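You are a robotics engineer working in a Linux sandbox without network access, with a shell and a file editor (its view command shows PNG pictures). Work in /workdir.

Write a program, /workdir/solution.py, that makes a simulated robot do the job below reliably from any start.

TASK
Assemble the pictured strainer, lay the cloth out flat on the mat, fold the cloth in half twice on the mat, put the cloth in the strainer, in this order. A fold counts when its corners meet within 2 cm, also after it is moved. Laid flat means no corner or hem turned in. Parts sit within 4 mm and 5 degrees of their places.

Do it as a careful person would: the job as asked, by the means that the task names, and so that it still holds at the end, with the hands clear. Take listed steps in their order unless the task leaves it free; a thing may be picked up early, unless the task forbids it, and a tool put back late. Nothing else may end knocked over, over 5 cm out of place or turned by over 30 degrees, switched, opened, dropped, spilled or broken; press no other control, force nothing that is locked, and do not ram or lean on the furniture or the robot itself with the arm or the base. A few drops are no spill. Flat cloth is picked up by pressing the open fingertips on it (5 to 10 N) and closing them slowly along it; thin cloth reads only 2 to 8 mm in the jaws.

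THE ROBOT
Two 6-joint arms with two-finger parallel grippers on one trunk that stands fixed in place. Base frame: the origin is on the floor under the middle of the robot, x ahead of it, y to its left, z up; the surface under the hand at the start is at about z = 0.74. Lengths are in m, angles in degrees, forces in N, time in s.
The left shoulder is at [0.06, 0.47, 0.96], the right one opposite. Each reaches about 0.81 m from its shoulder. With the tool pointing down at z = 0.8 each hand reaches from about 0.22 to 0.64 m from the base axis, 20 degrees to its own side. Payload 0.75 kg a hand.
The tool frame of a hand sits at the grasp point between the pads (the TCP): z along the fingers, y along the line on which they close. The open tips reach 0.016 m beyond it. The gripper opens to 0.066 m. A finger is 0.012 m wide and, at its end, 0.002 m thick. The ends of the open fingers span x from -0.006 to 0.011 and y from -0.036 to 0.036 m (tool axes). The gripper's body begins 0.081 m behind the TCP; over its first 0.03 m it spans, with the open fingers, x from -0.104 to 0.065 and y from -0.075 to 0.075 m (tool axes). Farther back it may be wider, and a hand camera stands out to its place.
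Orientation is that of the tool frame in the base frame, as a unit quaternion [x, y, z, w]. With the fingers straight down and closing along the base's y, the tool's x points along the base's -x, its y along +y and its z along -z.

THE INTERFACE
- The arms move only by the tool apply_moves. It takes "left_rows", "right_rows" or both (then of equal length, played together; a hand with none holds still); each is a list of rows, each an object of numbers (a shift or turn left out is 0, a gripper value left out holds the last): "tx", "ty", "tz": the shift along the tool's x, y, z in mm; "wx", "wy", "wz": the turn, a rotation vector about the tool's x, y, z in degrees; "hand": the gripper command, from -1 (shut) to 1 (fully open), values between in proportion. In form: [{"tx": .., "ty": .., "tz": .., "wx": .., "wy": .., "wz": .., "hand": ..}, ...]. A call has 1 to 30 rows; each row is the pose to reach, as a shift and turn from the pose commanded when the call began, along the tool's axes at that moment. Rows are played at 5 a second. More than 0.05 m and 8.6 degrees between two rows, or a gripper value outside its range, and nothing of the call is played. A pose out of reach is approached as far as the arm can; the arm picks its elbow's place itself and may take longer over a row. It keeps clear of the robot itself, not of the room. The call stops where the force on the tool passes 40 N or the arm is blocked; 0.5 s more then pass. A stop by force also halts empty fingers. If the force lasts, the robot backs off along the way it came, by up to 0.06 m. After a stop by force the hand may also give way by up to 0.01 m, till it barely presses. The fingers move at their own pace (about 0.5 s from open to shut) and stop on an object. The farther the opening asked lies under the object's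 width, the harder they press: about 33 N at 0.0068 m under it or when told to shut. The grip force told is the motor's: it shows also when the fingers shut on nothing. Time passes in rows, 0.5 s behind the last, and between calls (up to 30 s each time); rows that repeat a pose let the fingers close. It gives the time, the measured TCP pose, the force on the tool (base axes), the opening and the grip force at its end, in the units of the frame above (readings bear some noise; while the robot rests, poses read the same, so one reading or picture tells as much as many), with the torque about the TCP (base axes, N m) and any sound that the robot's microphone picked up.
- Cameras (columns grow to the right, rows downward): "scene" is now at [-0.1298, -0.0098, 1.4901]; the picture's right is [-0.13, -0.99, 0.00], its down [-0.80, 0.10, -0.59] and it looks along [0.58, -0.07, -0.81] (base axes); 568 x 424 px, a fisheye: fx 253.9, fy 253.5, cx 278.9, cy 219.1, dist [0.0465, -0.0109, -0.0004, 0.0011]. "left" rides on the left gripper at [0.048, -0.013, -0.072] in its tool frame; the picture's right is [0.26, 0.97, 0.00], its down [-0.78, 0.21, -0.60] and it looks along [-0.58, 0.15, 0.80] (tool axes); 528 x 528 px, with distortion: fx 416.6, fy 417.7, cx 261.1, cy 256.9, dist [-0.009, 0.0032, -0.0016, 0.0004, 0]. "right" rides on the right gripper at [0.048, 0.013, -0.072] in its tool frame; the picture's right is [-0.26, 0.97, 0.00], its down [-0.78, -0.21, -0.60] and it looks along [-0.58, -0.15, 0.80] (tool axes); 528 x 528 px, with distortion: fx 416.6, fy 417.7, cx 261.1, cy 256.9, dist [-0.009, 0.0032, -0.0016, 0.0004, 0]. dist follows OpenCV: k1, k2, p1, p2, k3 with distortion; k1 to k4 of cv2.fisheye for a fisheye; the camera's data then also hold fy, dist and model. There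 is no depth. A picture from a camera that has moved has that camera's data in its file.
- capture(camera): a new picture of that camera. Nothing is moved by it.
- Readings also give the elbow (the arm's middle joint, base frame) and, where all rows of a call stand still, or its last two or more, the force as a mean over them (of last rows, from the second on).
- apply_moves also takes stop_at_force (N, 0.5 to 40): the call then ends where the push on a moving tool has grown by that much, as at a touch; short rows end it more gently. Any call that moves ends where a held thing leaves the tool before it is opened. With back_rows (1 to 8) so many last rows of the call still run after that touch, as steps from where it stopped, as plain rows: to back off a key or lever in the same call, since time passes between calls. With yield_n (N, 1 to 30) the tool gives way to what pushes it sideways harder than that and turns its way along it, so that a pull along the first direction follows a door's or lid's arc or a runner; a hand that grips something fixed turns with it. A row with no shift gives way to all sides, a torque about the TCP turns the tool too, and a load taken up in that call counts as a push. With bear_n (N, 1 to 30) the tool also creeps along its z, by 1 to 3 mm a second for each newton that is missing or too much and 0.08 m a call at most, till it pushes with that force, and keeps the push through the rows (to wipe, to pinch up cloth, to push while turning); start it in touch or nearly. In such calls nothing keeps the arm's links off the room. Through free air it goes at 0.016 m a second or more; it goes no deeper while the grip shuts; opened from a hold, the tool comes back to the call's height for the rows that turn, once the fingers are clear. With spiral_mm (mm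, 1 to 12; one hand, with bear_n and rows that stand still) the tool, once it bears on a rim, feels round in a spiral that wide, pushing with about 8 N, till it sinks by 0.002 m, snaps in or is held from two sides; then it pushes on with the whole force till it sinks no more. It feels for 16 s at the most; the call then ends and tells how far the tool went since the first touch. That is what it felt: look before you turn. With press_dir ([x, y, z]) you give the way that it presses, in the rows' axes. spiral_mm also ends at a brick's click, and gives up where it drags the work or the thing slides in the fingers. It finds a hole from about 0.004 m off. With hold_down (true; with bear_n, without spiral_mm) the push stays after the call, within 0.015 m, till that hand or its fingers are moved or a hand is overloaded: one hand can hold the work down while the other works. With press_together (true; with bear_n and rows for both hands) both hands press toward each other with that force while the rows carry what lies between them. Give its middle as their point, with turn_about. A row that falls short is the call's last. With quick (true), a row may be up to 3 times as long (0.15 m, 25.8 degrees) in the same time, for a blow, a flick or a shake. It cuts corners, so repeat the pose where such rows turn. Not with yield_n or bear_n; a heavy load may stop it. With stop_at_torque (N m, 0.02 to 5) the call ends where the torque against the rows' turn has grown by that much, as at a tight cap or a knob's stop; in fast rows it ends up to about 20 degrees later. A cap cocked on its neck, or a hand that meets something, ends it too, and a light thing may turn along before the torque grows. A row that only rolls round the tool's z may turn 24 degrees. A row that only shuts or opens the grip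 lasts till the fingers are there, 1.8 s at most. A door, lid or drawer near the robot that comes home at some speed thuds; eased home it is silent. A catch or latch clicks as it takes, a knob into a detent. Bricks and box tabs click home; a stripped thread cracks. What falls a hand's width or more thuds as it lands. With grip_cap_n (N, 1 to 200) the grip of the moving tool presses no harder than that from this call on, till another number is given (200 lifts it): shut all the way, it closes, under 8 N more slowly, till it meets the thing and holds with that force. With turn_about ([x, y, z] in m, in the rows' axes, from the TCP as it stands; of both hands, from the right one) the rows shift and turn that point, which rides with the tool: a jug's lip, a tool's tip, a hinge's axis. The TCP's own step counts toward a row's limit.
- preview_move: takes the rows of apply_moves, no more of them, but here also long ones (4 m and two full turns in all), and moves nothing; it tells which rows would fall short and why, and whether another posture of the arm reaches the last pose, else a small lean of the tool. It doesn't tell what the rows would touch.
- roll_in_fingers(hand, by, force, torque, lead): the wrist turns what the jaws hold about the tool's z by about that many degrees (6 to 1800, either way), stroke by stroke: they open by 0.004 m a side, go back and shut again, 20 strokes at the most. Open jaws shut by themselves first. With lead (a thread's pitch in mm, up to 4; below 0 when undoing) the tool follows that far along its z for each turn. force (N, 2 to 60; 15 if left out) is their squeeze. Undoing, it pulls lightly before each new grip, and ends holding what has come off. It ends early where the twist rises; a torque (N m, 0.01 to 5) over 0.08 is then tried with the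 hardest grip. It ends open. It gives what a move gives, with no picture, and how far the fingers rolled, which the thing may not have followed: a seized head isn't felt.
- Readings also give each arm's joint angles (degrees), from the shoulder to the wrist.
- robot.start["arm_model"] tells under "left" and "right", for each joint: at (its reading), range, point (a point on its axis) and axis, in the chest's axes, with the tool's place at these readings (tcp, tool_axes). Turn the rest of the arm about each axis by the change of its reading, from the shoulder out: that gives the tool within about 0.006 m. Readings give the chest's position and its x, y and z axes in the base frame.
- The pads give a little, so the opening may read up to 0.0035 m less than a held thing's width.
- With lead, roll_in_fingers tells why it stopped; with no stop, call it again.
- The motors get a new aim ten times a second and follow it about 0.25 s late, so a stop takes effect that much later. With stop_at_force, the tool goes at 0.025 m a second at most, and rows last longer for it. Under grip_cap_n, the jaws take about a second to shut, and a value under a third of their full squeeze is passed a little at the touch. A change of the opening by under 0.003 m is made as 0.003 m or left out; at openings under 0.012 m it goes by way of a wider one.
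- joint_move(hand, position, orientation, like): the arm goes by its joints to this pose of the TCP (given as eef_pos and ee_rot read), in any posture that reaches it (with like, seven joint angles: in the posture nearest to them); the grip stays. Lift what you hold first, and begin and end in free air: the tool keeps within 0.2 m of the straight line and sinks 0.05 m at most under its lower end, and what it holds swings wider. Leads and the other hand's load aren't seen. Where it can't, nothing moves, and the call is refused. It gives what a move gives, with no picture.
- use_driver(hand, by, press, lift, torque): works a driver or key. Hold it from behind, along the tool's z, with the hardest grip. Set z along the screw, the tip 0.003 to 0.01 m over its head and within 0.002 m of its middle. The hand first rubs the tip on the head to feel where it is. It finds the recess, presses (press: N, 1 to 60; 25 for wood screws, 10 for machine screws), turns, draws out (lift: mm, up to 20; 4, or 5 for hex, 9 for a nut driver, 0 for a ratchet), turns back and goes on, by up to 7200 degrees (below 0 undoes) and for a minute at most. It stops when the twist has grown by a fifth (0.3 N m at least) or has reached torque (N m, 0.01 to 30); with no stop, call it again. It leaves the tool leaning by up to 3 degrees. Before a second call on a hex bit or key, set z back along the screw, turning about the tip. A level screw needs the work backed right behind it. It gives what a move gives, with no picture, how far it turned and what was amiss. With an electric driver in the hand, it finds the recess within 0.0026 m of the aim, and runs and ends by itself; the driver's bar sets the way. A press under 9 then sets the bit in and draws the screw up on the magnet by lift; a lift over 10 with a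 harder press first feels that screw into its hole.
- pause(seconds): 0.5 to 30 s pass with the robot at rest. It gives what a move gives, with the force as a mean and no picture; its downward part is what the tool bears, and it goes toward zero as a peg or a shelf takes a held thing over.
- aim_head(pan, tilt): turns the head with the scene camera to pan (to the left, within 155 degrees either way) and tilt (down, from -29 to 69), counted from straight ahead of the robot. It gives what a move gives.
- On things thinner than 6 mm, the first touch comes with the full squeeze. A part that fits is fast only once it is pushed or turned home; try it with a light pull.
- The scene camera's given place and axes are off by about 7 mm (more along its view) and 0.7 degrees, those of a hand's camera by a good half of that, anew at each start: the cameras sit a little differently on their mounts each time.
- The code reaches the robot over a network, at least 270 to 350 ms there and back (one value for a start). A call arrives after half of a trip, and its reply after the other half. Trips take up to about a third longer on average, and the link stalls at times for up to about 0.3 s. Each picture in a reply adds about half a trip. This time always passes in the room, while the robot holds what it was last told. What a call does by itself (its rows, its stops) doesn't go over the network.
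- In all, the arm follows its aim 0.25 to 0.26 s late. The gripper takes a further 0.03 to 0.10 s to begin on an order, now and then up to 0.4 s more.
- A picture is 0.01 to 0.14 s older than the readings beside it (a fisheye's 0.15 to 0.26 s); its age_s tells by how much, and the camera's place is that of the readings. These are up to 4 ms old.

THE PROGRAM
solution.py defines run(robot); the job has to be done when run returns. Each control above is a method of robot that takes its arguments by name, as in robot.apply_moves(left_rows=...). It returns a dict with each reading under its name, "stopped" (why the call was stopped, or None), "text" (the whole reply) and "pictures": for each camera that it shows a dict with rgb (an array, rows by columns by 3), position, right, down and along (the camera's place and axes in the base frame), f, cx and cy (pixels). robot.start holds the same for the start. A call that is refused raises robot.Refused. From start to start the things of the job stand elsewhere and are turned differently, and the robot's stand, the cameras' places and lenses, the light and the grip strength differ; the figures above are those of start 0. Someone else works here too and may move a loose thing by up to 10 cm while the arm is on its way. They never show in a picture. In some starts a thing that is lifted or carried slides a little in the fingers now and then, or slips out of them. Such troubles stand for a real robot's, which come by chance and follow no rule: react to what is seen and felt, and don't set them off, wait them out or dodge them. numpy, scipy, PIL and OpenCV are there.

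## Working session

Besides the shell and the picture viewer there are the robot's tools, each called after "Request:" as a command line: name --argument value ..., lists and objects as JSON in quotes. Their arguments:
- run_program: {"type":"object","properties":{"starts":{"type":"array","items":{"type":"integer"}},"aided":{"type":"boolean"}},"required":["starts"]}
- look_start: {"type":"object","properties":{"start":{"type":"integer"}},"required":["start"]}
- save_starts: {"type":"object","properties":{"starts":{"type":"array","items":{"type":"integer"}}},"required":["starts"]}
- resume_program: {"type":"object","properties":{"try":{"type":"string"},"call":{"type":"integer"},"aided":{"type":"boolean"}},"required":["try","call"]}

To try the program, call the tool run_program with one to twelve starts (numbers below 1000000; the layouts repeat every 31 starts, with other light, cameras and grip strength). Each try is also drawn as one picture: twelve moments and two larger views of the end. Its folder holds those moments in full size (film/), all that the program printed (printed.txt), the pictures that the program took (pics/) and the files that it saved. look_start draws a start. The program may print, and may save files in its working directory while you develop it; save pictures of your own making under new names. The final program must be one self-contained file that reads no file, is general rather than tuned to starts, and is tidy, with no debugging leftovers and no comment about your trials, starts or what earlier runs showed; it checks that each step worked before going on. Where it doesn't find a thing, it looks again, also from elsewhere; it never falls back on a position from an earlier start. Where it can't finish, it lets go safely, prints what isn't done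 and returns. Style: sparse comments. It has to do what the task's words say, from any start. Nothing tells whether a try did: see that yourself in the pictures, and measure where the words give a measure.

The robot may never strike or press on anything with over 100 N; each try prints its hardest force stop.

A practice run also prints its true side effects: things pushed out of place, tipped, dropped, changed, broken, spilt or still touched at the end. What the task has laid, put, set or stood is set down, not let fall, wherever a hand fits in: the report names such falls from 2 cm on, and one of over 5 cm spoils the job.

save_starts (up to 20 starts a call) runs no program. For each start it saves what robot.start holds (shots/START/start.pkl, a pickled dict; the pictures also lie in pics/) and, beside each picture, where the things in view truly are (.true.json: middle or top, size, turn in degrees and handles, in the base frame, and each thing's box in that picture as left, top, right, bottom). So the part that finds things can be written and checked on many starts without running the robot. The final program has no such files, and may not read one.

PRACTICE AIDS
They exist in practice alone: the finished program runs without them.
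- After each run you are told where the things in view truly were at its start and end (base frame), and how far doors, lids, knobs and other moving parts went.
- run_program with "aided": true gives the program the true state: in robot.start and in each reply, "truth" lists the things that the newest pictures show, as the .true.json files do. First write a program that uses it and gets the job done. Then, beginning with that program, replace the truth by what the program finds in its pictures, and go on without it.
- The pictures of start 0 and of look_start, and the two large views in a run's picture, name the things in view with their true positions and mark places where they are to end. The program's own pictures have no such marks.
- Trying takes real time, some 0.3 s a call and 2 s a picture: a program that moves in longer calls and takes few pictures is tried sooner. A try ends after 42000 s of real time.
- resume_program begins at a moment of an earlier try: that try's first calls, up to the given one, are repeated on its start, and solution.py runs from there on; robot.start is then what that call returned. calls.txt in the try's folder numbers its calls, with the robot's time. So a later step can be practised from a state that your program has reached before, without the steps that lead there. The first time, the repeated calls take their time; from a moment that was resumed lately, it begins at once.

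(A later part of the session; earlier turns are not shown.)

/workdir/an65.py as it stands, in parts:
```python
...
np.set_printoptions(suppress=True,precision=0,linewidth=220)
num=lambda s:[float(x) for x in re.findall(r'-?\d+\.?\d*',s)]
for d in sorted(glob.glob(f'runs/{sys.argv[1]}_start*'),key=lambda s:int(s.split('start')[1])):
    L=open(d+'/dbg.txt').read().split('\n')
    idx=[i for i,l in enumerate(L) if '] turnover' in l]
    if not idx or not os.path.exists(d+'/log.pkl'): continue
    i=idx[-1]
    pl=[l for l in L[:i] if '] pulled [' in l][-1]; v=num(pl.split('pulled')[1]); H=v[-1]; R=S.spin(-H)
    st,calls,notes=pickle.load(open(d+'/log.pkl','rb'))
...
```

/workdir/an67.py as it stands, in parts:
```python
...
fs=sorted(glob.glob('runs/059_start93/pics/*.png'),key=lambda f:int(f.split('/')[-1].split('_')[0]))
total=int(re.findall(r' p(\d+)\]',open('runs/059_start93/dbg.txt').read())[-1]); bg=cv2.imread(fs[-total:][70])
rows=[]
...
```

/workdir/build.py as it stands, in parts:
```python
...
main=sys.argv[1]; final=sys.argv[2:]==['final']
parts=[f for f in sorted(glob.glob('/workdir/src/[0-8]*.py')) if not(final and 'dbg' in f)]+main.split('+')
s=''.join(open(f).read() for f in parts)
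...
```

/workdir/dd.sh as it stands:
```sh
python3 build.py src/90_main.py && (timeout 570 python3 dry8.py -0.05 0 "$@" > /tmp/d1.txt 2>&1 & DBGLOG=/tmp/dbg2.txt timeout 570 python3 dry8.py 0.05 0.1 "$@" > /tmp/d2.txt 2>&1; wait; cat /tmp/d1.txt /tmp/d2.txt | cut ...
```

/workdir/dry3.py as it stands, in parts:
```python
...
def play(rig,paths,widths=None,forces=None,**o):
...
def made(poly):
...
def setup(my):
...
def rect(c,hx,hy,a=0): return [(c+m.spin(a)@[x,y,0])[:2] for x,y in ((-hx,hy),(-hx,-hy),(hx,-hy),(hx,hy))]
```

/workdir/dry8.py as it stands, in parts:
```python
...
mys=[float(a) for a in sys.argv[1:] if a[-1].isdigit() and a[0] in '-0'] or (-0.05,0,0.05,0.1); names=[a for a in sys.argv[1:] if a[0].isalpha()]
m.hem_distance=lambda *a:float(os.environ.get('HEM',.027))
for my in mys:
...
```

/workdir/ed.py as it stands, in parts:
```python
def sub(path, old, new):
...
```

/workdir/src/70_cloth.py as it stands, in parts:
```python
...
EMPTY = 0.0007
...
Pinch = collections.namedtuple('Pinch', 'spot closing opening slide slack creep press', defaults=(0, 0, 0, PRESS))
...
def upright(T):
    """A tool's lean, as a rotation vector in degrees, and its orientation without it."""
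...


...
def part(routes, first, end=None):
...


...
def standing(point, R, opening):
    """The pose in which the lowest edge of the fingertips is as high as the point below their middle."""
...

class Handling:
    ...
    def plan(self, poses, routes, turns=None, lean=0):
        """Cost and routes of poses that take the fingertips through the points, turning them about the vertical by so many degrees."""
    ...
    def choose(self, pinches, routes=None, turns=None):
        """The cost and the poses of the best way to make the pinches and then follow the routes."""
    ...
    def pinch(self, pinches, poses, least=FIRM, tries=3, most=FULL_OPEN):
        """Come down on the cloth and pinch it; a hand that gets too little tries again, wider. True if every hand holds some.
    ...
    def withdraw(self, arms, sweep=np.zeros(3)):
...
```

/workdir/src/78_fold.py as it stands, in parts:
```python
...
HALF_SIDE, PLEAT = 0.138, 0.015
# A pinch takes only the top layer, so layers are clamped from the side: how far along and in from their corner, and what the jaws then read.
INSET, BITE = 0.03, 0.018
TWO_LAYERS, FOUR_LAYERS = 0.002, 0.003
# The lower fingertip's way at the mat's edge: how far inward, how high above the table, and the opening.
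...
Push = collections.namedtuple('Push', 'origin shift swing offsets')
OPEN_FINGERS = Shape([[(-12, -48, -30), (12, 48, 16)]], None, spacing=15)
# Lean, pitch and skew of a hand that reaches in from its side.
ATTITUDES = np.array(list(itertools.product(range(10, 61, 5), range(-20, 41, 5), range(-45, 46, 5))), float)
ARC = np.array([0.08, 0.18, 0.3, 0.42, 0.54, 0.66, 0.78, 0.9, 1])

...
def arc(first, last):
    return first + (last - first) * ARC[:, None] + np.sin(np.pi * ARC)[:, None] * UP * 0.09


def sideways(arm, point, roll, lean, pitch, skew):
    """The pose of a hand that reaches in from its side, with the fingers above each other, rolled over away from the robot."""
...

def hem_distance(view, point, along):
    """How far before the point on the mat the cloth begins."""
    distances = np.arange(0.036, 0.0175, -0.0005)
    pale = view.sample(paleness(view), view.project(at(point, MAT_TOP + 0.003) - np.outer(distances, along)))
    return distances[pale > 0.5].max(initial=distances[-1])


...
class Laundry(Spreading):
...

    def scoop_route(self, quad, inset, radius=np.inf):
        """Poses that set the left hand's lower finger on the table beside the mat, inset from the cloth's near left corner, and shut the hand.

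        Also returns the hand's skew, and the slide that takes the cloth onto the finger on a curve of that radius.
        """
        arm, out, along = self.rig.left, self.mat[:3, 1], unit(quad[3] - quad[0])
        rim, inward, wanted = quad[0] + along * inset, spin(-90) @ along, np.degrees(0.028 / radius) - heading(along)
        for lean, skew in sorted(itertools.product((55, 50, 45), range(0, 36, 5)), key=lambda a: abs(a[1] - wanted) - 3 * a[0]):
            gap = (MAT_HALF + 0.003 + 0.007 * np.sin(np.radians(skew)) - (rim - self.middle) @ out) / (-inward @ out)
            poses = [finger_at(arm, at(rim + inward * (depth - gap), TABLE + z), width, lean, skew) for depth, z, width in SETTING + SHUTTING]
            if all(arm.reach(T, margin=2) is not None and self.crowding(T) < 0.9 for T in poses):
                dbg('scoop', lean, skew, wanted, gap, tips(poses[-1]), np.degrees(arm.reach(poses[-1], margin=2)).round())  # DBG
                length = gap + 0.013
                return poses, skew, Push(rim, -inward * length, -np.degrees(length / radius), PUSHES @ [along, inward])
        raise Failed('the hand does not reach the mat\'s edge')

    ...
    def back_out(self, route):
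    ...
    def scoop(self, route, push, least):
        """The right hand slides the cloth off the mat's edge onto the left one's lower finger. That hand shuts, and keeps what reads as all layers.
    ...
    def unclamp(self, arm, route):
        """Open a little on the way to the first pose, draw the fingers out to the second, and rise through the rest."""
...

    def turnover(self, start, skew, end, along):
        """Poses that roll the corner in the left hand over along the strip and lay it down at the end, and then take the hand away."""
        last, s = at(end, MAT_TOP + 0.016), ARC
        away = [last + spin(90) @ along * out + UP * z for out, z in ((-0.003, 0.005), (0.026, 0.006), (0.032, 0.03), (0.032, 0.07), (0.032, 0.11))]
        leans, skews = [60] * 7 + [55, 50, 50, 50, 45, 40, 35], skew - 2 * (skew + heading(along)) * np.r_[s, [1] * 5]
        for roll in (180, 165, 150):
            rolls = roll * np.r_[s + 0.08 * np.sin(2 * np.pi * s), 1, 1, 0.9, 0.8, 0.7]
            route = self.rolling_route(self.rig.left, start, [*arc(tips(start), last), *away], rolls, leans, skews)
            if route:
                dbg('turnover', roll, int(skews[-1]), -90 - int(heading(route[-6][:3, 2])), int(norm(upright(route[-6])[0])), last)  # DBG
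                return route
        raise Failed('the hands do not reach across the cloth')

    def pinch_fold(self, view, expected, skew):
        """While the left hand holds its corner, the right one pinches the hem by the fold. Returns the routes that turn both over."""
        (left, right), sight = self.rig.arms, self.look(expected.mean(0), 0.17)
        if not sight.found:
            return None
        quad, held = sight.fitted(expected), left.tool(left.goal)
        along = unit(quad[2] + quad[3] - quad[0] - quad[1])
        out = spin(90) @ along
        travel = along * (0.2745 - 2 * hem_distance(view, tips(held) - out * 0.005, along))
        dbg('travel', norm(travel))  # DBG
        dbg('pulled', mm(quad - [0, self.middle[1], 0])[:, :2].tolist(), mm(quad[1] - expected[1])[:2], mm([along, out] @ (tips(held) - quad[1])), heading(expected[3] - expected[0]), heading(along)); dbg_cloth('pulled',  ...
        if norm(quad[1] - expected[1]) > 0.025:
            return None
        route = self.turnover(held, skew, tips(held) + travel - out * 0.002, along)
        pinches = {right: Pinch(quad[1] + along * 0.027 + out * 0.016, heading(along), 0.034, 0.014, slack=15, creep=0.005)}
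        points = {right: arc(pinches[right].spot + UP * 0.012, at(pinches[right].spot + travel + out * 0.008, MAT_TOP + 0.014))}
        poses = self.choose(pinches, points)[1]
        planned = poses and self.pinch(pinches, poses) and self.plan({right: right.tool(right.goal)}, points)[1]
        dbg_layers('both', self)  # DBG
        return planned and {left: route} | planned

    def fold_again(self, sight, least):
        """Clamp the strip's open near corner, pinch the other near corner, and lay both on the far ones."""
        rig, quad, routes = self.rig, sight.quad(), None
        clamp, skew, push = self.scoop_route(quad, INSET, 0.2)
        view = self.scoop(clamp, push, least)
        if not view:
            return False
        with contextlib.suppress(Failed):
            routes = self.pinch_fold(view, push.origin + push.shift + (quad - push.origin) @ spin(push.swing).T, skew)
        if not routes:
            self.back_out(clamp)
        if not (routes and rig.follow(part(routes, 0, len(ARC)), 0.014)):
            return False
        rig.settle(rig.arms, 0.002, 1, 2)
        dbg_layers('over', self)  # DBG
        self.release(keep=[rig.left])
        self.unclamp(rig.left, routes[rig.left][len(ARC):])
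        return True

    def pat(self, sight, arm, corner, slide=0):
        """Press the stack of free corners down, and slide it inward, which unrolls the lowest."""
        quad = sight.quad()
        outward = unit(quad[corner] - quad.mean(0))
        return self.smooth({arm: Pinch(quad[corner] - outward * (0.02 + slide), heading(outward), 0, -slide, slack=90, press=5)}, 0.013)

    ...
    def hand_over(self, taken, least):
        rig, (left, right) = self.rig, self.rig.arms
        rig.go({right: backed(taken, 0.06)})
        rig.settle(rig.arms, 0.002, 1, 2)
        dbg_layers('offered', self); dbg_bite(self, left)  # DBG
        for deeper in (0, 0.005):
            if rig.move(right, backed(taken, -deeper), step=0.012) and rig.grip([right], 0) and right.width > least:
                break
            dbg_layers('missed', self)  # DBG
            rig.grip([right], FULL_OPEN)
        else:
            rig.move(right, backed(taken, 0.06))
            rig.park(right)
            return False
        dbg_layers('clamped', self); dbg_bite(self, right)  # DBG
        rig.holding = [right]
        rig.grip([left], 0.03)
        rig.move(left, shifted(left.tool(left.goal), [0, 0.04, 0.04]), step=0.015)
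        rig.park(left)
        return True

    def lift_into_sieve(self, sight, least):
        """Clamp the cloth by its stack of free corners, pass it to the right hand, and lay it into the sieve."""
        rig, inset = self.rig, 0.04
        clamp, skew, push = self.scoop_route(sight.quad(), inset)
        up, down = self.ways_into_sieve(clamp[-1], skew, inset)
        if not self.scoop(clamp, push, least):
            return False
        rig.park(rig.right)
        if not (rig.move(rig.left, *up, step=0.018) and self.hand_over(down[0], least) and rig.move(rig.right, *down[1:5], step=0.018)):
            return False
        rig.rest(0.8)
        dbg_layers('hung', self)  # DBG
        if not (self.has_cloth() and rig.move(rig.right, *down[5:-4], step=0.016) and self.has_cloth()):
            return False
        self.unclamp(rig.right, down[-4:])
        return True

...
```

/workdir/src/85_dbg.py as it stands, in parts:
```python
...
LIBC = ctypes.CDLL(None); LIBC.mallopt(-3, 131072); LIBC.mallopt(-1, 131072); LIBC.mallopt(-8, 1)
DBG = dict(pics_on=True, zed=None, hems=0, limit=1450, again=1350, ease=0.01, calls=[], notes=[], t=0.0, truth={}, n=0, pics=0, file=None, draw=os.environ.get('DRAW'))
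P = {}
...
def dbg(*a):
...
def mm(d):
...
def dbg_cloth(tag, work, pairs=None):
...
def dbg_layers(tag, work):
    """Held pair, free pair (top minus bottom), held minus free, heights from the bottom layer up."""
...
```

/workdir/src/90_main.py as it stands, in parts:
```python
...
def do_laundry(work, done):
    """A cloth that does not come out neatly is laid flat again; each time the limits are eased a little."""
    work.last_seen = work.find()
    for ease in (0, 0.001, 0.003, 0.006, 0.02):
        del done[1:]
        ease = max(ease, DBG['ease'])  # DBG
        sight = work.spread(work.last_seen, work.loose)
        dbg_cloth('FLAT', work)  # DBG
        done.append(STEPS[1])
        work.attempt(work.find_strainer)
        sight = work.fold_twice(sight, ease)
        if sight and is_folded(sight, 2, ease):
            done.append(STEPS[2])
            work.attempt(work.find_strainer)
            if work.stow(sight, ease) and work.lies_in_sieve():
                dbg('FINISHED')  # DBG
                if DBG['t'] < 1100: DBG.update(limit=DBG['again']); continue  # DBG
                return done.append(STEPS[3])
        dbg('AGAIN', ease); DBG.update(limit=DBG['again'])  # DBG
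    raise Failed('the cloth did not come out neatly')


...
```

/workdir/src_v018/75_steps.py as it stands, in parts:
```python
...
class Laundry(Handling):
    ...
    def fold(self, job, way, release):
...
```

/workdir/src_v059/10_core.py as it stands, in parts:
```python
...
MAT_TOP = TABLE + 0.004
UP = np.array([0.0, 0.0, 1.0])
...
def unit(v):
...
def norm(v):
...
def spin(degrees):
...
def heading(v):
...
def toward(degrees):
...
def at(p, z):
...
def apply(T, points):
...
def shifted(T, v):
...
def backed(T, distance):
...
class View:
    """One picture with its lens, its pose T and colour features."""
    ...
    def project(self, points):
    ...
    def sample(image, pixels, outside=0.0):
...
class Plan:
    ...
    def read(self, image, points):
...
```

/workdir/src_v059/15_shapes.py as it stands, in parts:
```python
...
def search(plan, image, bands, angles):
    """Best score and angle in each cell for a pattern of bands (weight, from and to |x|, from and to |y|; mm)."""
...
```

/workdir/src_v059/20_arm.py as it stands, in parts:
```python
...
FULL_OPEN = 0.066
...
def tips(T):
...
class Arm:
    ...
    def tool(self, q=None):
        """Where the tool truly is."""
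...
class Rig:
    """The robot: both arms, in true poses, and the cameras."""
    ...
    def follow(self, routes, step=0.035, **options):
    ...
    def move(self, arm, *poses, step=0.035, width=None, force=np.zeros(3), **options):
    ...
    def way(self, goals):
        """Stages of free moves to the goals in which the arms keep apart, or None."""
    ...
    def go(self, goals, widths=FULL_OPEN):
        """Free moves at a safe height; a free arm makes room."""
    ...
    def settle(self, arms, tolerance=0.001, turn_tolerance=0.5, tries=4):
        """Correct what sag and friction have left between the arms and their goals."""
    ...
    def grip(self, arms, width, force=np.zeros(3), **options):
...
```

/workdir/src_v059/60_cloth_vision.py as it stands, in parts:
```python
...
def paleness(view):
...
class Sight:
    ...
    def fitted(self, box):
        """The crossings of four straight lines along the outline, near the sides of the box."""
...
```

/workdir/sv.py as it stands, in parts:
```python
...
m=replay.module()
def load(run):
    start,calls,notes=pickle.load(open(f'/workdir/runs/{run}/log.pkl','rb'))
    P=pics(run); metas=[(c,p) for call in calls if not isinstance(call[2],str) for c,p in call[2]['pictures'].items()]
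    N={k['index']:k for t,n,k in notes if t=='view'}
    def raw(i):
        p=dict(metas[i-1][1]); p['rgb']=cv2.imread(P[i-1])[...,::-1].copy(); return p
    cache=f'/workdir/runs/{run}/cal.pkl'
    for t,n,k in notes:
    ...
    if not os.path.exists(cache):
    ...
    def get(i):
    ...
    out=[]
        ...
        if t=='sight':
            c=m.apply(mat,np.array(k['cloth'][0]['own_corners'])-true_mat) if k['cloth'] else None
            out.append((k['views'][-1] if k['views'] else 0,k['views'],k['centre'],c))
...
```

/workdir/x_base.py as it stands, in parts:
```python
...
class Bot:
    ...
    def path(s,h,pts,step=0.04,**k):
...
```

View /workdir/v/a.png

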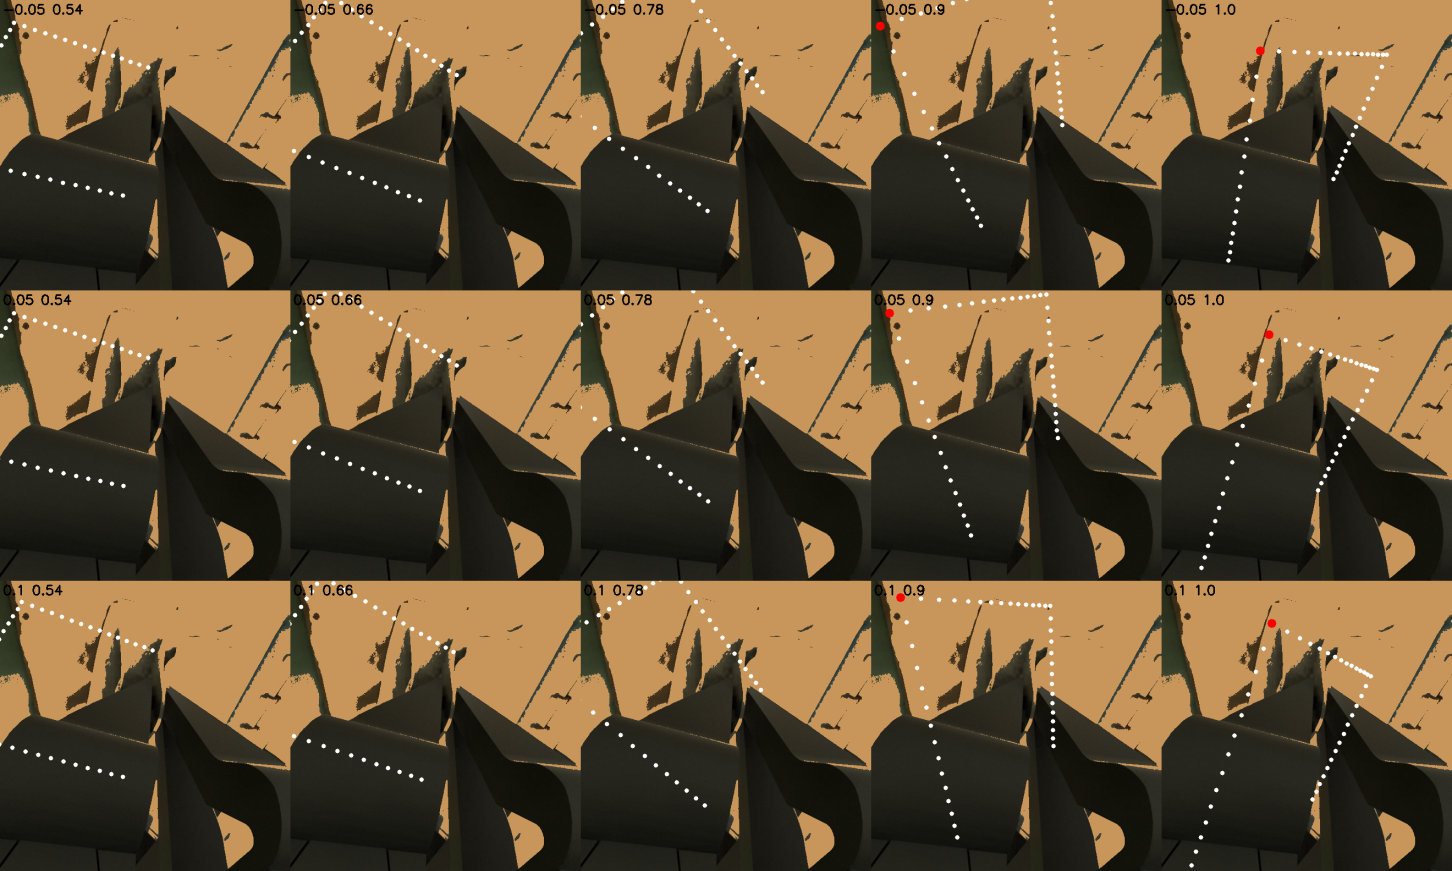

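```bash
cd /workdir && cat > an68.py <<'EOF'
"""far corner in the left camera's picture at the end of the arc"""
from sv import *
import glob,re
np.set_printoptions(suppress=True,precision=0,linewidth=220)
num=lambda s:[float(x) for x in re.findall(r'-?\d+\.?\d*',s)]
m.dbg=lambda *a:None
ims=[]
for d in sorted(glob.glob('runs/059_start*')):
    L=open(d+'/dbg.txt').read().split('\n')
    i=[i for i,l in enumerate(L) if '] turnover' in l][-1]
    H=num([l for l in L[:i] if '] pulled [' in l][-1])[-1]; R=m.spin(H)
    p=int(re.search(r' p(\d+)\]',[l for l in L[i:] if 'Z laid' in l][0])[1])+1
    st,calls,notes=pickle.load(open(d+'/log.pkl','rb')); mat,get,out=load(d[5:]); tm=pickle.load(open(d+'/cal.pkl','rb'))[2]
    n,k=[(n,k) for t,n,k in notes if t=='view' and k['index']==p][0]
    O=m.at(m.tips([kk for t,c,kk in notes if t=='play' and c<=n and kk['arm']=='left'][-1]['T']),m.MAT_TOP+.003)
    c=(m.apply(mat,np.array(k['cloth'][0]['own_corners'])-tm)-O)@R*1000; c=c[np.argsort(c[:,2])]
    v=get(p); a,o=np.meshgrid(np.arange(70,-30,-.5),np.arange(50,-50,-.5),indexing='ij')
    uv=v.project(O+np.stack([a,o,a*0],-1)@R.T/1000).astype(np.float32)
    f=lambda x:cv2.remap(np.float32(x),uv,None,1)
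    im=np.ascontiguousarray(np.uint8(np.clip(f(v.rgb)*1.3,0,255))[...,::-1])
    for q in c[:2]: cv2.circle(im,(int(100-2*q[1]),int(140-2*q[0])),2,(255,0,0),-1)
    cv2.putText(im,d[14:],(3,14),0,.5,(0,255,255),1)
    g=lambda x:np.uint8(np.clip(x,0,1)*255)
    ims.append(np.vstack([im,cv2.cvtColor(g(f(m.paleness(v))),cv2.COLOR_GRAY2BGR),cv2.applyColorMap(g(f(v.blue)+1),cv2.COLORMAP_JET)]))
    print(d[14:],c[:2].ravel(),'blue mat/cloth',np.percentile(f(v.blue)[10:30,40:120],[5,95])*100,np.percentile(f(v.blue)[90:130,70:100],[5,95])*100)
cv2.imwrite('v/a.png',np.hstack(ims))
EOF
python3 an68.py
```

```text
100 [36. 20.  8. 37. 17. 11.] blue mat/cloth [0. 0.] [-62. -26.]
101 [33. 27. -1. 33. 25.  7.] blue mat/cloth [0. 0.] [-26. -20.]
103 [43. 46.  2. 42. 45.  4.] blue mat/cloth [0. 0.] [-26. -17.]
105 [41. 16.  5. 43. 18.  7.] blue mat/cloth [0. 0.] [-30. -22.]
107 [32. 43.  0. 29. 36. 11.] blue mat/cloth [0. 0.] [-39. -20.]
108 [44. 29. -2. 43. 28.  7.] blue mat/cloth [0. 0.] [-29. -21.]
93 [41. 32. -1. 40. 34. -1.] blue mat/cloth [0. 0.] [-33. -23.]
94 [33. 23. -2. 21. 17. 11.] blue mat/cloth [0. 0.] [-35. -21.]
95 [31. 29. -2. 31. 26. 11.] blue mat/cloth [0. 0.] [-32. -21.]
99 [38. 29.  0. 39. 25. 11.] blue mat/cloth [0. 0.] [-35. -28.]
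```

View /workdir/v/a.png

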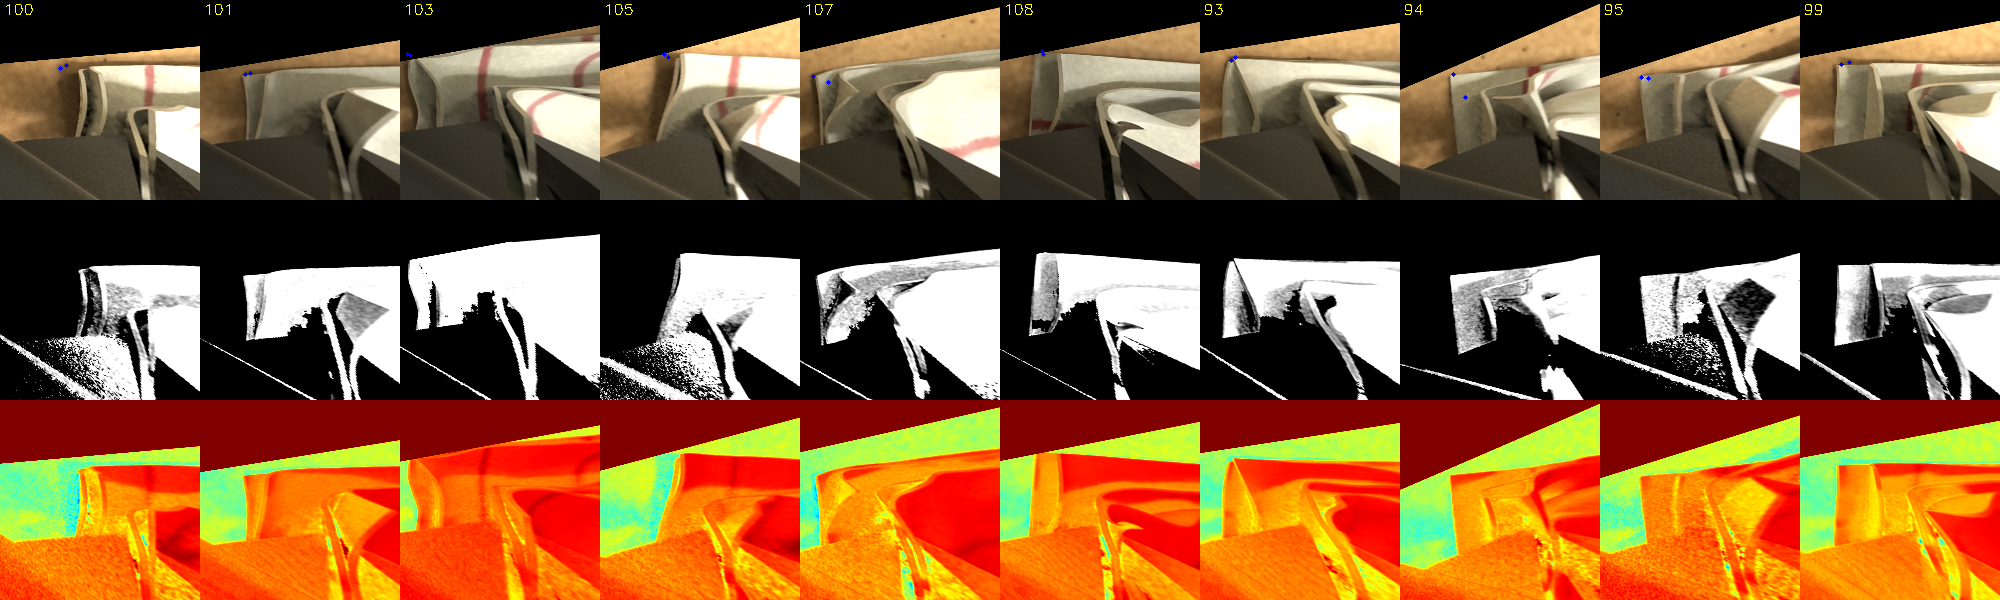

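```bash
cd /workdir && cp -r src src_v060 && cat > /tmp/e.py <<'EOF'
import sys; sys.path.insert(0,'/workdir')
from ed import sub
F='78_fold.py'
sub(F,"ARC = np.array([0.08, 0.18, 0.3, 0.42, 0.54, 0.66, 0.78, 0.9, 1])","ARC = np.array([0.08, 0.18, 0.3, 0.42, 0.55, 0.69, 0.83, 0.945, 1])")
sub(F,"* UP * 0.09\n","* UP * 0.105\n")
sub(F,'''def hem_distance(view, point, along):
    """How far before the point on the mat the cloth begins."""
    distances = np.arange(0.036, 0.0175, -0.0005)
    pale = view.sample(paleness(view), view.project(at(point, MAT_TOP + 0.003) - np.outer(distances, along)))
    return distances[pale > 0.5].max(initial=distances[-1])
''','''def edge_offset(view, point, way, limit):
    """How far beyond the point on the mat, going that way, the cloth ends; at most limit either way."""
    offsets = np.arange(-limit, limit, 0.0005)
    pale = view.sample(paleness(view), view.project(at(point, MAT_TOP + 0.003) + np.outer(offsets, way)))
    return offsets[np.argmax(np.cumsum(pale - 0.2))]
''')
sub(F,"def scoop_route(self, quad, inset, radius=np.inf):","def scoop_route(self, quad, inset, overlap, radius=np.inf):")
sub(F,"length = gap + 0.013","length = gap + overlap")
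sub(F,"and the slide that takes the cloth onto the finger on a curve","and the slide that makes the cloth overlap the finger, on a curve")
sub(F,"self.scoop_route(quad, INSET, 0.2)","self.scoop_route(quad, INSET, 0.013, 0.2)")
sub(F,'''        leans, skews = [60] * 7 + [55, 50, 50, 50, 45, 40, 35], skew - 2 * (skew + heading(along)) * np.r_[s, [1] * 5]
''','''        leans, skews = [60] * 6 + [55, 50, 50, 50, 50, 45, 40, 35], skew - 2 * (skew + heading(along)) * np.r_[s, [1] * 5]
''')
sub(F,"last, s = at(end, MAT_TOP + 0.016), ARC","last, s = at(end, MAT_TOP + 0.016), np.minimum(ARC / ARC[-2], 1)")
a=open('/workdir/src/'+F).read(); i=a.index("    def pinch_fold("); j=a.index("    def pat(")
a=a[:i]+'''    def pinch_fold(self, view, expected, skew):
        """While the left hand holds its corner, the right one pinches the hem by the fold. Returns how both are to turn the cloth over."""
        (left, right), sight = self.rig.arms, self.look(expected.mean(0), 0.17)
        if not sight.found:
            return None
        quad, held = sight.fitted(expected), left.tool(left.goal)
        clamp, along = tips(held), unit(quad[2] + quad[3] - quad[0] - quad[1])
        out = spin(90) @ along
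        hem, width = INSET + edge_offset(view, clamp - along * INSET - out * 0.005, -along, 0.009), (clamp - quad[1]) @ out
        travel, spot = along * (2 * HALF_SIDE - 2 * hem), clamp + along * (0.025 - hem) + out * (0.016 - width)
        dbg('pulled', mm(quad - [0, self.middle[1], 0])[:, :2].tolist(), mm(quad[1] - expected[1])[:2], mm([along, out] @ (clamp - quad[1])), heading(expected[3] - expected[0]), heading(along)); dbg_cloth('pulled', self)  # DBG
        dbg('hem', hem, 'width', width)  # DBG
        if abs(width - 0.116) > 0.014:
            return None
        route = self.turnover(held, skew, clamp + travel - out * 0.004, along)
        pinches = {right: Pinch(spot, heading(along), 0.034, 0.014, slack=15, creep=0.005)}
        points = arc(at(spot, MAT_TOP + 0.013), at(spot + travel, MAT_TOP + 0.014))
        # Taut cloth leaves the lower half alone, but it must be slack when it is let go.
        points[-1] += out * 0.006
        poses = self.choose(pinches, {right: points})[1]
        planned = poses and self.pinch(pinches, poses) and self.plan({right: right.tool(right.goal)}, {right: points})[1]
        dbg_layers('both', self)  # DBG
        edges = {left: (clamp + travel + along * (hem + 0.003) - out * 0.005, along), right: (clamp + travel + along * 0.01 - out * width, -out)}
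        return planned and Turnover({left: route} | planned, edges)

    def turn_over(self, routes, edges):
        """Stop just short of the end, where each hand's camera finds an edge of the lower half, and come down on that."""
        rig, (left, right), last = self.rig, self.rig.arms, len(ARC) - 1
        if not (rig.follow(part(routes, 0, last), 0.014) and left.width > EMPTY):
            return False
        shift = sum(way * edge_offset(rig.look(arm), point, way, 0.015) for arm, (point, way) in edges.items())
        dbg('aim', [mm([shift @ way]) for _, way in edges.values()]); dbg_layers('hover', self)  # DBG
        routes = {arm: [shifted(T, shift) for T in route[last:]] for arm, route in routes.items()}
        if not rig.follow(part(routes, 0, 1), 0.01):
            return False
        rig.settle(rig.arms, 0.002, 1, 1)
        dbg_layers('over', self)  # DBG
        rig.play({right: [right.goal] * 3}, {right: [0.01, 0.02, 0.03]})
        T = routes[right][0]
        rig.move(right, standing(at(tips(T), MAT_TOP + 0.005), T[:3, :3], 0.03), step=0.004, force=-3 * UP)
        self.unclamp(left, routes[left][1:])
        self.withdraw([right])
        return True

    def fold_again(self, sight, least):
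        """Clamp the strip's open near corner, pinch the other near corner, and lay both on the far ones."""
        quad, turnover = sight.quad(), None
        clamp, skew, push = self.scoop_route(quad, INSET, 0.013, 0.2)
        view = self.scoop(clamp, push, least)
        if not view:
            return False
        with contextlib.suppress(Failed):
            turnover = self.pinch_fold(view, push.origin + push.shift + (quad - push.origin) @ spin(push.swing).T, skew)
        return self.turn_over(*turnover) if turnover else self.back_out(clamp)

'''+a[j:]
a=a.replace("def turnover(self, start","def corner_route(self, start").replace("self.turnover(held","self.corner_route(held")
open('/workdir/src/'+F,'w').write(a)
sub(F,"OPEN_FINGERS =","# The hands' routes, and for each a point where an edge of the lower half should be, with the way out across it.\nTurnover = collections.namedtuple('Turnover', 'routes edges')\nOPEN_FINGERS =")
sub(F,"INSET, BITE = 0.03, 0.018\nTWO_LAYERS, FOUR_LAYERS = 0.002, 0.003","INSET, BITE = 0.03, 0.024\nTWO_LAYERS, FOUR_LAYERS = 0.002, 0.0033")
sub(F,'''        rig, inset = self.rig, 0.04
        clamp, skew, push = self.scoop_route(sight.quad(), inset)''','''        rig, inset = self.rig, 0.046
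        clamp, skew, push = self.scoop_route(sight.quad(), inset, 0.016)''')
sub(F,'''        for deeper in (0, 0.005):
            if rig.move(right, backed(taken, -deeper), step=0.012) and rig.grip([right], 0) and right.width > least:
                break
            dbg_layers('missed', self)  # DBG
            rig.grip([right], FULL_OPEN)
        else:
''','''        if not (rig.move(right, taken, step=0.012) and rig.grip([right], 0) and right.width > least):
            dbg_layers('missed', self)  # DBG
            rig.grip([right], FULL_OPEN)
''')
sub('90_main.py',"                if DBG['t'] < 1100: DBG.update(limit=DBG['again']); continue  # DBG\n","")
sub('85_dbg.py',"limit=1450, again=1350, ease=0.01","limit=1500, again=0, ease=0.003")
sub('/workdir/dry8.py',"m.hem_distance=lambda *a:float(os.environ.get('HEM',.027))","m.edge_offset=lambda v,p,w,l:float(os.environ.get('HEM' if l<.01 else 'AIM',0))")
EOF
python3 /tmp/e.py && python3 build.py src/90_main.py && cat > an67.py <<'EOF'
"""how far the cameras see beyond the expected edges at the hover"""
from dry3 import *
m.dbg=lambda *a:None
pic=pickle.load(open('shots/6/start.pkl','rb'))['pictures']
for my in (-0.05,0,0.05,0.1):
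    w=setup(my); H=w.strip_heading; c=w.strip_place
    s1=lambda d=(0,0,0),a=0:made(rect(c+d,.137,.069,H+a))
    def look(rig,arm=None):
        v=m.View(pic[arm.name],1); v.T=arm.tool()@arm.mount; v.arm=arm; return v
    def eo(v,p,way,l):
        o=np.arange(-.03,.04,.001); uv=v.project(m.at(p,m.MAT_TOP+.003)+np.outer(o,way)); ok=((uv>0)&(uv<527)).all(1)
        print(my,v.arm.name,l,np.round(o[ok][[0,-1]]*1000),uv[[15,30]].round().tolist(),'lean',int(m.norm(m.upright(v.arm.tool())[0]))); return 0
    m.Rig.look=look; m.edge_offset=eo
    after=s1(m.toward(H+90)*.015,-7.8); m.Sight=lambda *a,**k:after; w.look(c,.17); worst.clear(); print(w.fold_again(s1(),.002),worst)
EOF
python3 an67.py
```

```text
-0.05 left 0.009 [-30.  18.] [[335.0, 159.0], [360.0, 96.0]] lean 55
-0.05 left 0.015 [-30.  -9.] [[203.0, 32.0], [215.0, -44.0]] lean 49
-0.05 right 0.015 [-30.  26.] [[172.0, 148.0], [148.0, 105.0]] lean 16
True {'jump': np.float64(0.15952391601394122), 'gap': np.float64(0.010117699532061139)}
0 left 0.009 [-30.  18.] [[338.0, 159.0], [364.0, 96.0]] lean 55
0 left 0.015 [-30.  -9.] [[207.0, 33.0], [221.0, -42.0]] lean 49
0 right 0.015 [-30.  26.] [[166.0, 143.0], [142.0, 101.0]] lean 19
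True {'jump': np.float64(0.22002631975405668), 'gap': np.float64(0.019451473720037648)}
0.05 left 0.009 [-30.  18.] [[334.0, 159.0], [358.0, 95.0]] lean 55
0.05 left 0.015 [-30.  -8.] [[209.0, 34.0], [225.0, -41.0]] lean 49
0.05 right 0.015 [-30.  25.] [[157.0, 135.0], [130.0, 96.0]] lean 28
True {'jump': np.float64(0.20602267280154418), 'gap': np.float64(0.05079224359589219)}
0.1 left 0.009 [-30.  18.] [[336.0, 159.0], [362.0, 96.0]] lean 55
0.1 left 0.015 [-30.  -6.] [[212.0, 42.0], [229.0, -27.0]] lean 50
0.1 right 0.015 [-30.  26.] [[147.0, 135.0], [119.0, 98.0]] lean 31
True {'jump': np.float64(0.22492771768442887), 'gap': np.float64(0.05760444294715932)}
```

```bash
cd /workdir && cat > /tmp/e.py <<'EOF'
import sys; sys.path.insert(0,'/workdir')
from ed import sub
F='78_fold.py'
sub(F,'''        for roll in (180, 165, 150):
''','''        skews[len(ARC) - 2] -= 13
        for roll in (180, 165, 150):
''')
sub(F,'''    return first + (last - first) * ARC[:, None] + np.sin''','''    return first + (last - first) * np.interp(ARC, [0, 0.69, 0.945, 1], [0, 0.69, 0.97, 1])[:, None] + np.sin''')
EOF
python3 /tmp/e.py && python3 build.py src/90_main.py && python3 an67.py
```

```text
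-0.05 left 0.009 [-30.  18.] [[335.0, 159.0], [360.0, 96.0]] lean 55
-0.05 left 0.015 [-30.  -2.] [[211.0, 59.0], [230.0, -7.0]] lean 49
-0.05 right 0.015 [-30.  24.] [[188.0, 138.0], [165.0, 95.0]] lean 20
True {'jump': np.float64(0.15952391601394122), 'gap': np.float64(0.010117699532061139)}
0 left 0.009 [-30.  18.] [[338.0, 159.0], [364.0, 96.0]] lean 55
0 left 0.015 [-30.  -3.] [[208.0, 58.0], [225.0, -10.0]] lean 49
0 right 0.015 [-30.  23.] [[182.0, 134.0], [158.0, 92.0]] lean 24
True {'jump': np.float64(0.22002631975405668), 'gap': np.float64(0.019451473720037648)}
0.05 left 0.009 [-30.  18.] [[334.0, 159.0], [358.0, 95.0]] lean 55
0.05 left 0.015 [-30.  -2.] [[210.0, 59.0], [228.0, -8.0]] lean 49
0.05 right 0.015 [-30.  24.] [[175.0, 131.0], [149.0, 91.0]] lean 28
True {'jump': np.float64(0.20602267280154418), 'gap': np.float64(0.05079224359589219)}
0.1 left 0.009 [-30.  18.] [[336.0, 159.0], [362.0, 96.0]] lean 55
0.1 left 0.015 [-30.  -1.] [[217.0, 62.0], [241.0, -0.0]] lean 49
0.1 right 0.015 [-30.  25.] [[162.0, 126.0], [135.0, 91.0]] lean 36
True {'jump': np.float64(0.22492771768442887), 'gap': np.float64(0.05760444294715932)}
```

```bash
cd /workdir && cat > /tmp/t.py <<'EOF'
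import sys; sys.path.insert(0,'/workdir')
from dry3 import *
pic=pickle.load(open('shots/6/start.pkl','rb'))['pictures']; w=setup(0); L=w.rig.left; v=m.View(pic['left'],1)
for h,short,lean,skew,roll in [(16,0,50,0,180),(34,6,50,0,180),(34,6,50,-13,180),(34,6,50,-25,180),(34,6,35,-13,180),(34,6,60,-13,180),(34,6,50,-13,195),(26,0,50,-13,180),(26,0,50,-20,180),(26,0,50,-13,165)]:
    T=m.sideways(L,np.array([0.5-short/1000,.1,m.MAT_TOP+h/1000]),roll,lean,0,skew); v.T=T@L.mount; r=[]
    for lat in (10,-5,-20):
        o=np.arange(0,.09,.001); uv=v.project(np.c_[.5+o,.1+lat/1000+0*o,m.MAT_TOP+.003+0*o]); r.append(round(o[((uv>0)&(uv<527)).all(1)][-1]*1000))
    print(h,short,lean,skew,roll,r,np.round((v.eye-[.5,.1,m.MAT_TOP])*1000))
EOF
python3 /tmp/t.py; grep -h "turnover" runs/060*/dbg.txt | cut -c1-80; grep -h "scoop" runs/060*/dbg.txt | cut -c1-60 | head -12
```

```text
16 0 50 0 180 [40, 41, 43] [49. 77. 62.]
34 6 50 0 180 [29, 30, 32] [43. 77. 80.]
34 6 50 -13 180 [28, 33, 39] [24. 86. 80.]
34 6 50 -25 180 [30, 39, 48] [ 6. 90. 80.]
34 6 35 -13 180 [29, 36, 42] [28. 72. 99.]
34 6 60 -13 180 [28, 32, 37] [23. 93. 66.]
34 6 50 -13 195 [25, 34, 42] [18. 92. 71.]
26 0 50 -13 180 [37, 42, 47] [30. 86. 72.]
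26 0 50 -20 180 [37, 44, 52] [20. 89. 72.]
26 0 50 -13 165 [40, 43, 45] [34. 78. 82.]
[439 818s p76] turnover 180 16 8 50 [0.5562 0.0671 0.76  ]
[402 762s p74] turnover 180 32 12 50 [0.5552 0.1214 0.76  ]
[526 1027s p79] turnover 180 15 8 50 [0.557  0.0745 0.76  ]
[382 704s p67] turnover 180 34 20 50 [0.5442 0.1206 0.76  ]
[435 858s p74] turnover 180 15 10 50 [0.5503 0.0736 0.76  ]
[531 1059s p78] turnover 180 15 3 50 [0.5636 0.0725 0.76  ]
[423 868s p70] turnover 180 18 10 50 [0.5522 0.0739 0.76  ]
[377 721s p68] turnover 180 23 13 50 [0.5553 0.1002 0.76  ]
[446 860s p72] turnover 180 26 3 50 [0.5697 0.1213 0.76  ]
[419 781s p74] scoop 55 15 13.2518 0.0182 [0.3484 0.1279 0.7
[489 920s p83] scoop 55 5 5.617 0.0204 [0.345  0.1267 0.7566
[331 618s p60] scoop 55 30 31.9373 0.0235 [0.3859 0.2765 0.7
[369 688s p66] scoop 55 30 30.3635 0.0204 [0.382  0.2765 0.7
[406 753s p72] scoop 55 30 28.9219 0.0231 [0.3795 0.2765 0.7
[578 1148s p94] scoop 55 30 31.4369 0.0208 [0.3808 0.2765 0.
[617 1214s p100] scoop 55 30 30.5951 0.0192 [0.3779 0.2765 0
[657 1282s p106] scoop 55 30 30.3337 0.0202 [0.3791 0.2765 0
[384 732s p72] scoop 55 25 26.3499 0.0192 [0.3686 0.227  0.7
[462 878s p83] scoop 55 0 -6.8946 0.0202 [0.3391 0.2235 0.75
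[508 992s p77] scoop 55 10 11.6555 0.0158 [0.3523 0.1237 0.7
[575 1122s p86] scoop 55 5 4.2806 0.0252 [0.3473 0.1231 0.75
```

```bash
cd /workdir && cat > /tmp/e.py <<'EOF'
import sys; sys.path.insert(0,'/workdir')
from ed import sub
F='78_fold.py'
sub(F,'''        skews[len(ARC) - 2] -= 13
''','''        # Just before the end, the hand turns its camera toward the far hem.
        skews[len(ARC) - 3:len(ARC) - 1] -= [10, 20]
''')
sub(F,'''np.interp(ARC, [0, 0.69, 0.945, 1], [0, 0.69, 0.97, 1])[:, None]''','''ARC[:, None]''')
sub(F,"[0.08, 0.18, 0.3, 0.42, 0.55, 0.69, 0.83, 0.945, 1]","[0.08, 0.19, 0.32, 0.46, 0.6, 0.74, 0.87, 0.975, 1]")
sub(F,"(hem + 0.003) - out * 0.005, along)","(hem + 0.003) - out * 0.015, along)")
EOF
python3 /tmp/e.py && python3 build.py src/90_main.py && python3 an67.py | grep -v 0.009; sh dd.sh two stow
```

```text
-0.05 left 0.015 [-30.   9.] [[266.0, 94.0], [293.0, 39.0]] lean 49
-0.05 right 0.015 [-30.  27.] [[202.0, 159.0], [180.0, 114.0]] lean 20
True {'jump': np.float64(0.15952391601394122), 'gap': np.float64(0.010117699532061139)}
0 left 0.015 [-30.   8.] [[265.0, 91.0], [290.0, 34.0]] lean 49
0 right 0.015 [-30.  29.] [[183.0, 159.0], [158.0, 118.0]] lean 24
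True {'jump': np.float64(0.22002631975405668), 'gap': np.float64(0.019451473720037648)}
0.05 left 0.015 [-30.   9.] [[266.0, 93.0], [292.0, 37.0]] lean 49
0.05 right 0.015 [-30.  30.] [[178.0, 158.0], [152.0, 120.0]] lean 28
True {'jump': np.float64(0.20602267280154418), 'gap': np.float64(0.05079224359589219)}
0.1 left 0.015 [-30.  10.] [[267.0, 96.0], [293.0, 41.0]] lean 49
0.1 right 0.015 [-30.  33.] [[169.0, 156.0], [142.0, 124.0]] lean 36
True {'jump': np.float64(0.22492771768442887), 'gap': np.float64(0.05760444294715932)}
-0.05 two True rows 187 cpu 1.7 {'jump': 0.16, 'gap': 0.01}
-0.05 two_l True rows 169 cpu 1.7 {'jump': 0.179, 'gap': 0.011}
-0.05 two_r True rows 172 cpu 1.5 {'jump': 0.187, 'gap': 0.011}
-0.05 two_f True rows 167 cpu 1.6 {'jump': 0.225, 'gap': 0.016}
-0.05 two_n True rows 168 cpu 1.6 {'jump': 0.203, 'gap': 0.013}
-0.05 two_back False rows 104 cpu 0.8 {'jump': 0.131, 'gap': 0.01}
-0.05 stow True rows 251 cpu 1.2 {'jump': 0.227, 'gap': 0.009}
-0.05 stow_l True rows 225 cpu 1.1 {'jump': 0.23, 'gap': 0.013}
-0.05 stow_r True rows 226 cpu 1.1 {'jump': 0.202, 'gap': 0.016}
-0.05 stow_f True rows 226 cpu 1.1 {'jump': 0.23, 'gap': 0.015}
-0.05 stow_n True rows 224 cpu 1.1 {'jump': 0.204, 'gap': 0.016}
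0.0 two True rows 161 cpu 1.4 {'jump': 0.22, 'gap': 0.019}
0.0 two_l True rows 165 cpu 1.3 {'jump': 0.207, 'gap': 0.017}
0.0 two_r True rows 170 cpu 1.3 {'jump': 0.238, 'gap': 0.014}
0.0 two_f True rows 167 cpu 1.5 {'jump': 0.217, 'gap': 0.021}
0.0 two_n True rows 171 cpu 1.4 {'jump': 0.223, 'gap': 0.012}
0.0 two_back False rows 89 cpu 0.6 {'jump': 0.22, 'gap': 0.025}
0.0 stow True rows 248 cpu 1.0 {'jump': 0.233, 'gap': 0.023}
0.0 stow_l True rows 219 cpu 0.8 {'jump': 0.236, 'gap': 0.023}
0.0 stow_r True rows 219 cpu 0.8 {'jump': 0.212, 'gap': 0.023}
0.0 stow_f True rows 220 cpu 0.9 {'jump': 0.233, 'gap': 0.023}
0.0 stow_n True rows 218 cpu 0.9 {'jump': 0.22, 'gap': 0.021}
0.05 two True rows 161 cpu 1.2 {'jump': 0.206, 'gap': 0.045}
0.05 two_l True rows 166 cpu 1.3 {'jump': 0.2, 'gap': 0.011}
0.05 two_r True rows 169 cpu 1.3 {'jump': 0.199, 'gap': 0.013}
0.05 two_f True rows 201 cpu 1.4 {'jump': 0.225, 'gap': 0.045}
0.05 two_n True rows 174 cpu 1.1 {'jump': 0.189, 'gap': 0.008}
0.05 two_back False rows 86 cpu 0.6 {'jump': 0.204, 'gap': 0.013}
0.05 stow True rows 254 cpu 0.9 {'jump': 0.221, 'gap': 0.023}
0.05 stow_l True rows 218 cpu 0.8 {'jump': 0.222, 'gap': 0.023}
0.05 stow_r True rows 221 cpu 0.8 {'jump': 0.22, 'gap': 0.023}
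0.05 stow_f True rows 219 cpu 0.8 {'jump': 0.221, 'gap': 0.023}
0.05 stow_n True rows 218 cpu 0.8 {'jump': 0.222, 'gap': 0.023}
0.1 two True rows 164 cpu 1.3 {'jump': 0.225, 'gap': 0.04}
0.1 two_l True rows 166 cpu 1.3 {'jump': 0.353, 'gap': 0.011}
0.1 two_r True rows 171 cpu 1.3 {'jump': 0.221, 'gap': 0.029}
0.1 two_f True rows 168 cpu 1.5 {'jump': 0.226, 'gap': 0.01}
0.1 two_n True rows 173 cpu 1.1 {'jump': 0.191, 'gap': 0.007}
0.1 two_back False rows 85 cpu 0.7 {'jump': 0.225, 'gap': 0.021}
0.1 stow True rows 256 cpu 1.0 {'jump': 0.186, 'gap': 0.023}
0.1 stow_l True rows 218 cpu 1.0 {'jump': 0.186, 'gap': 0.023}
0.1 stow_r True rows 216 cpu 0.9 {'jump': 0.187, 'gap': 0.023}
0.1 stow_f True rows 218 cpu 1.0 {'jump': 0.186, 'gap': 0.023}
0.1 stow_n True rows 218 cpu 0.9 {'jump': 0.189, 'gap': 0.023}
```

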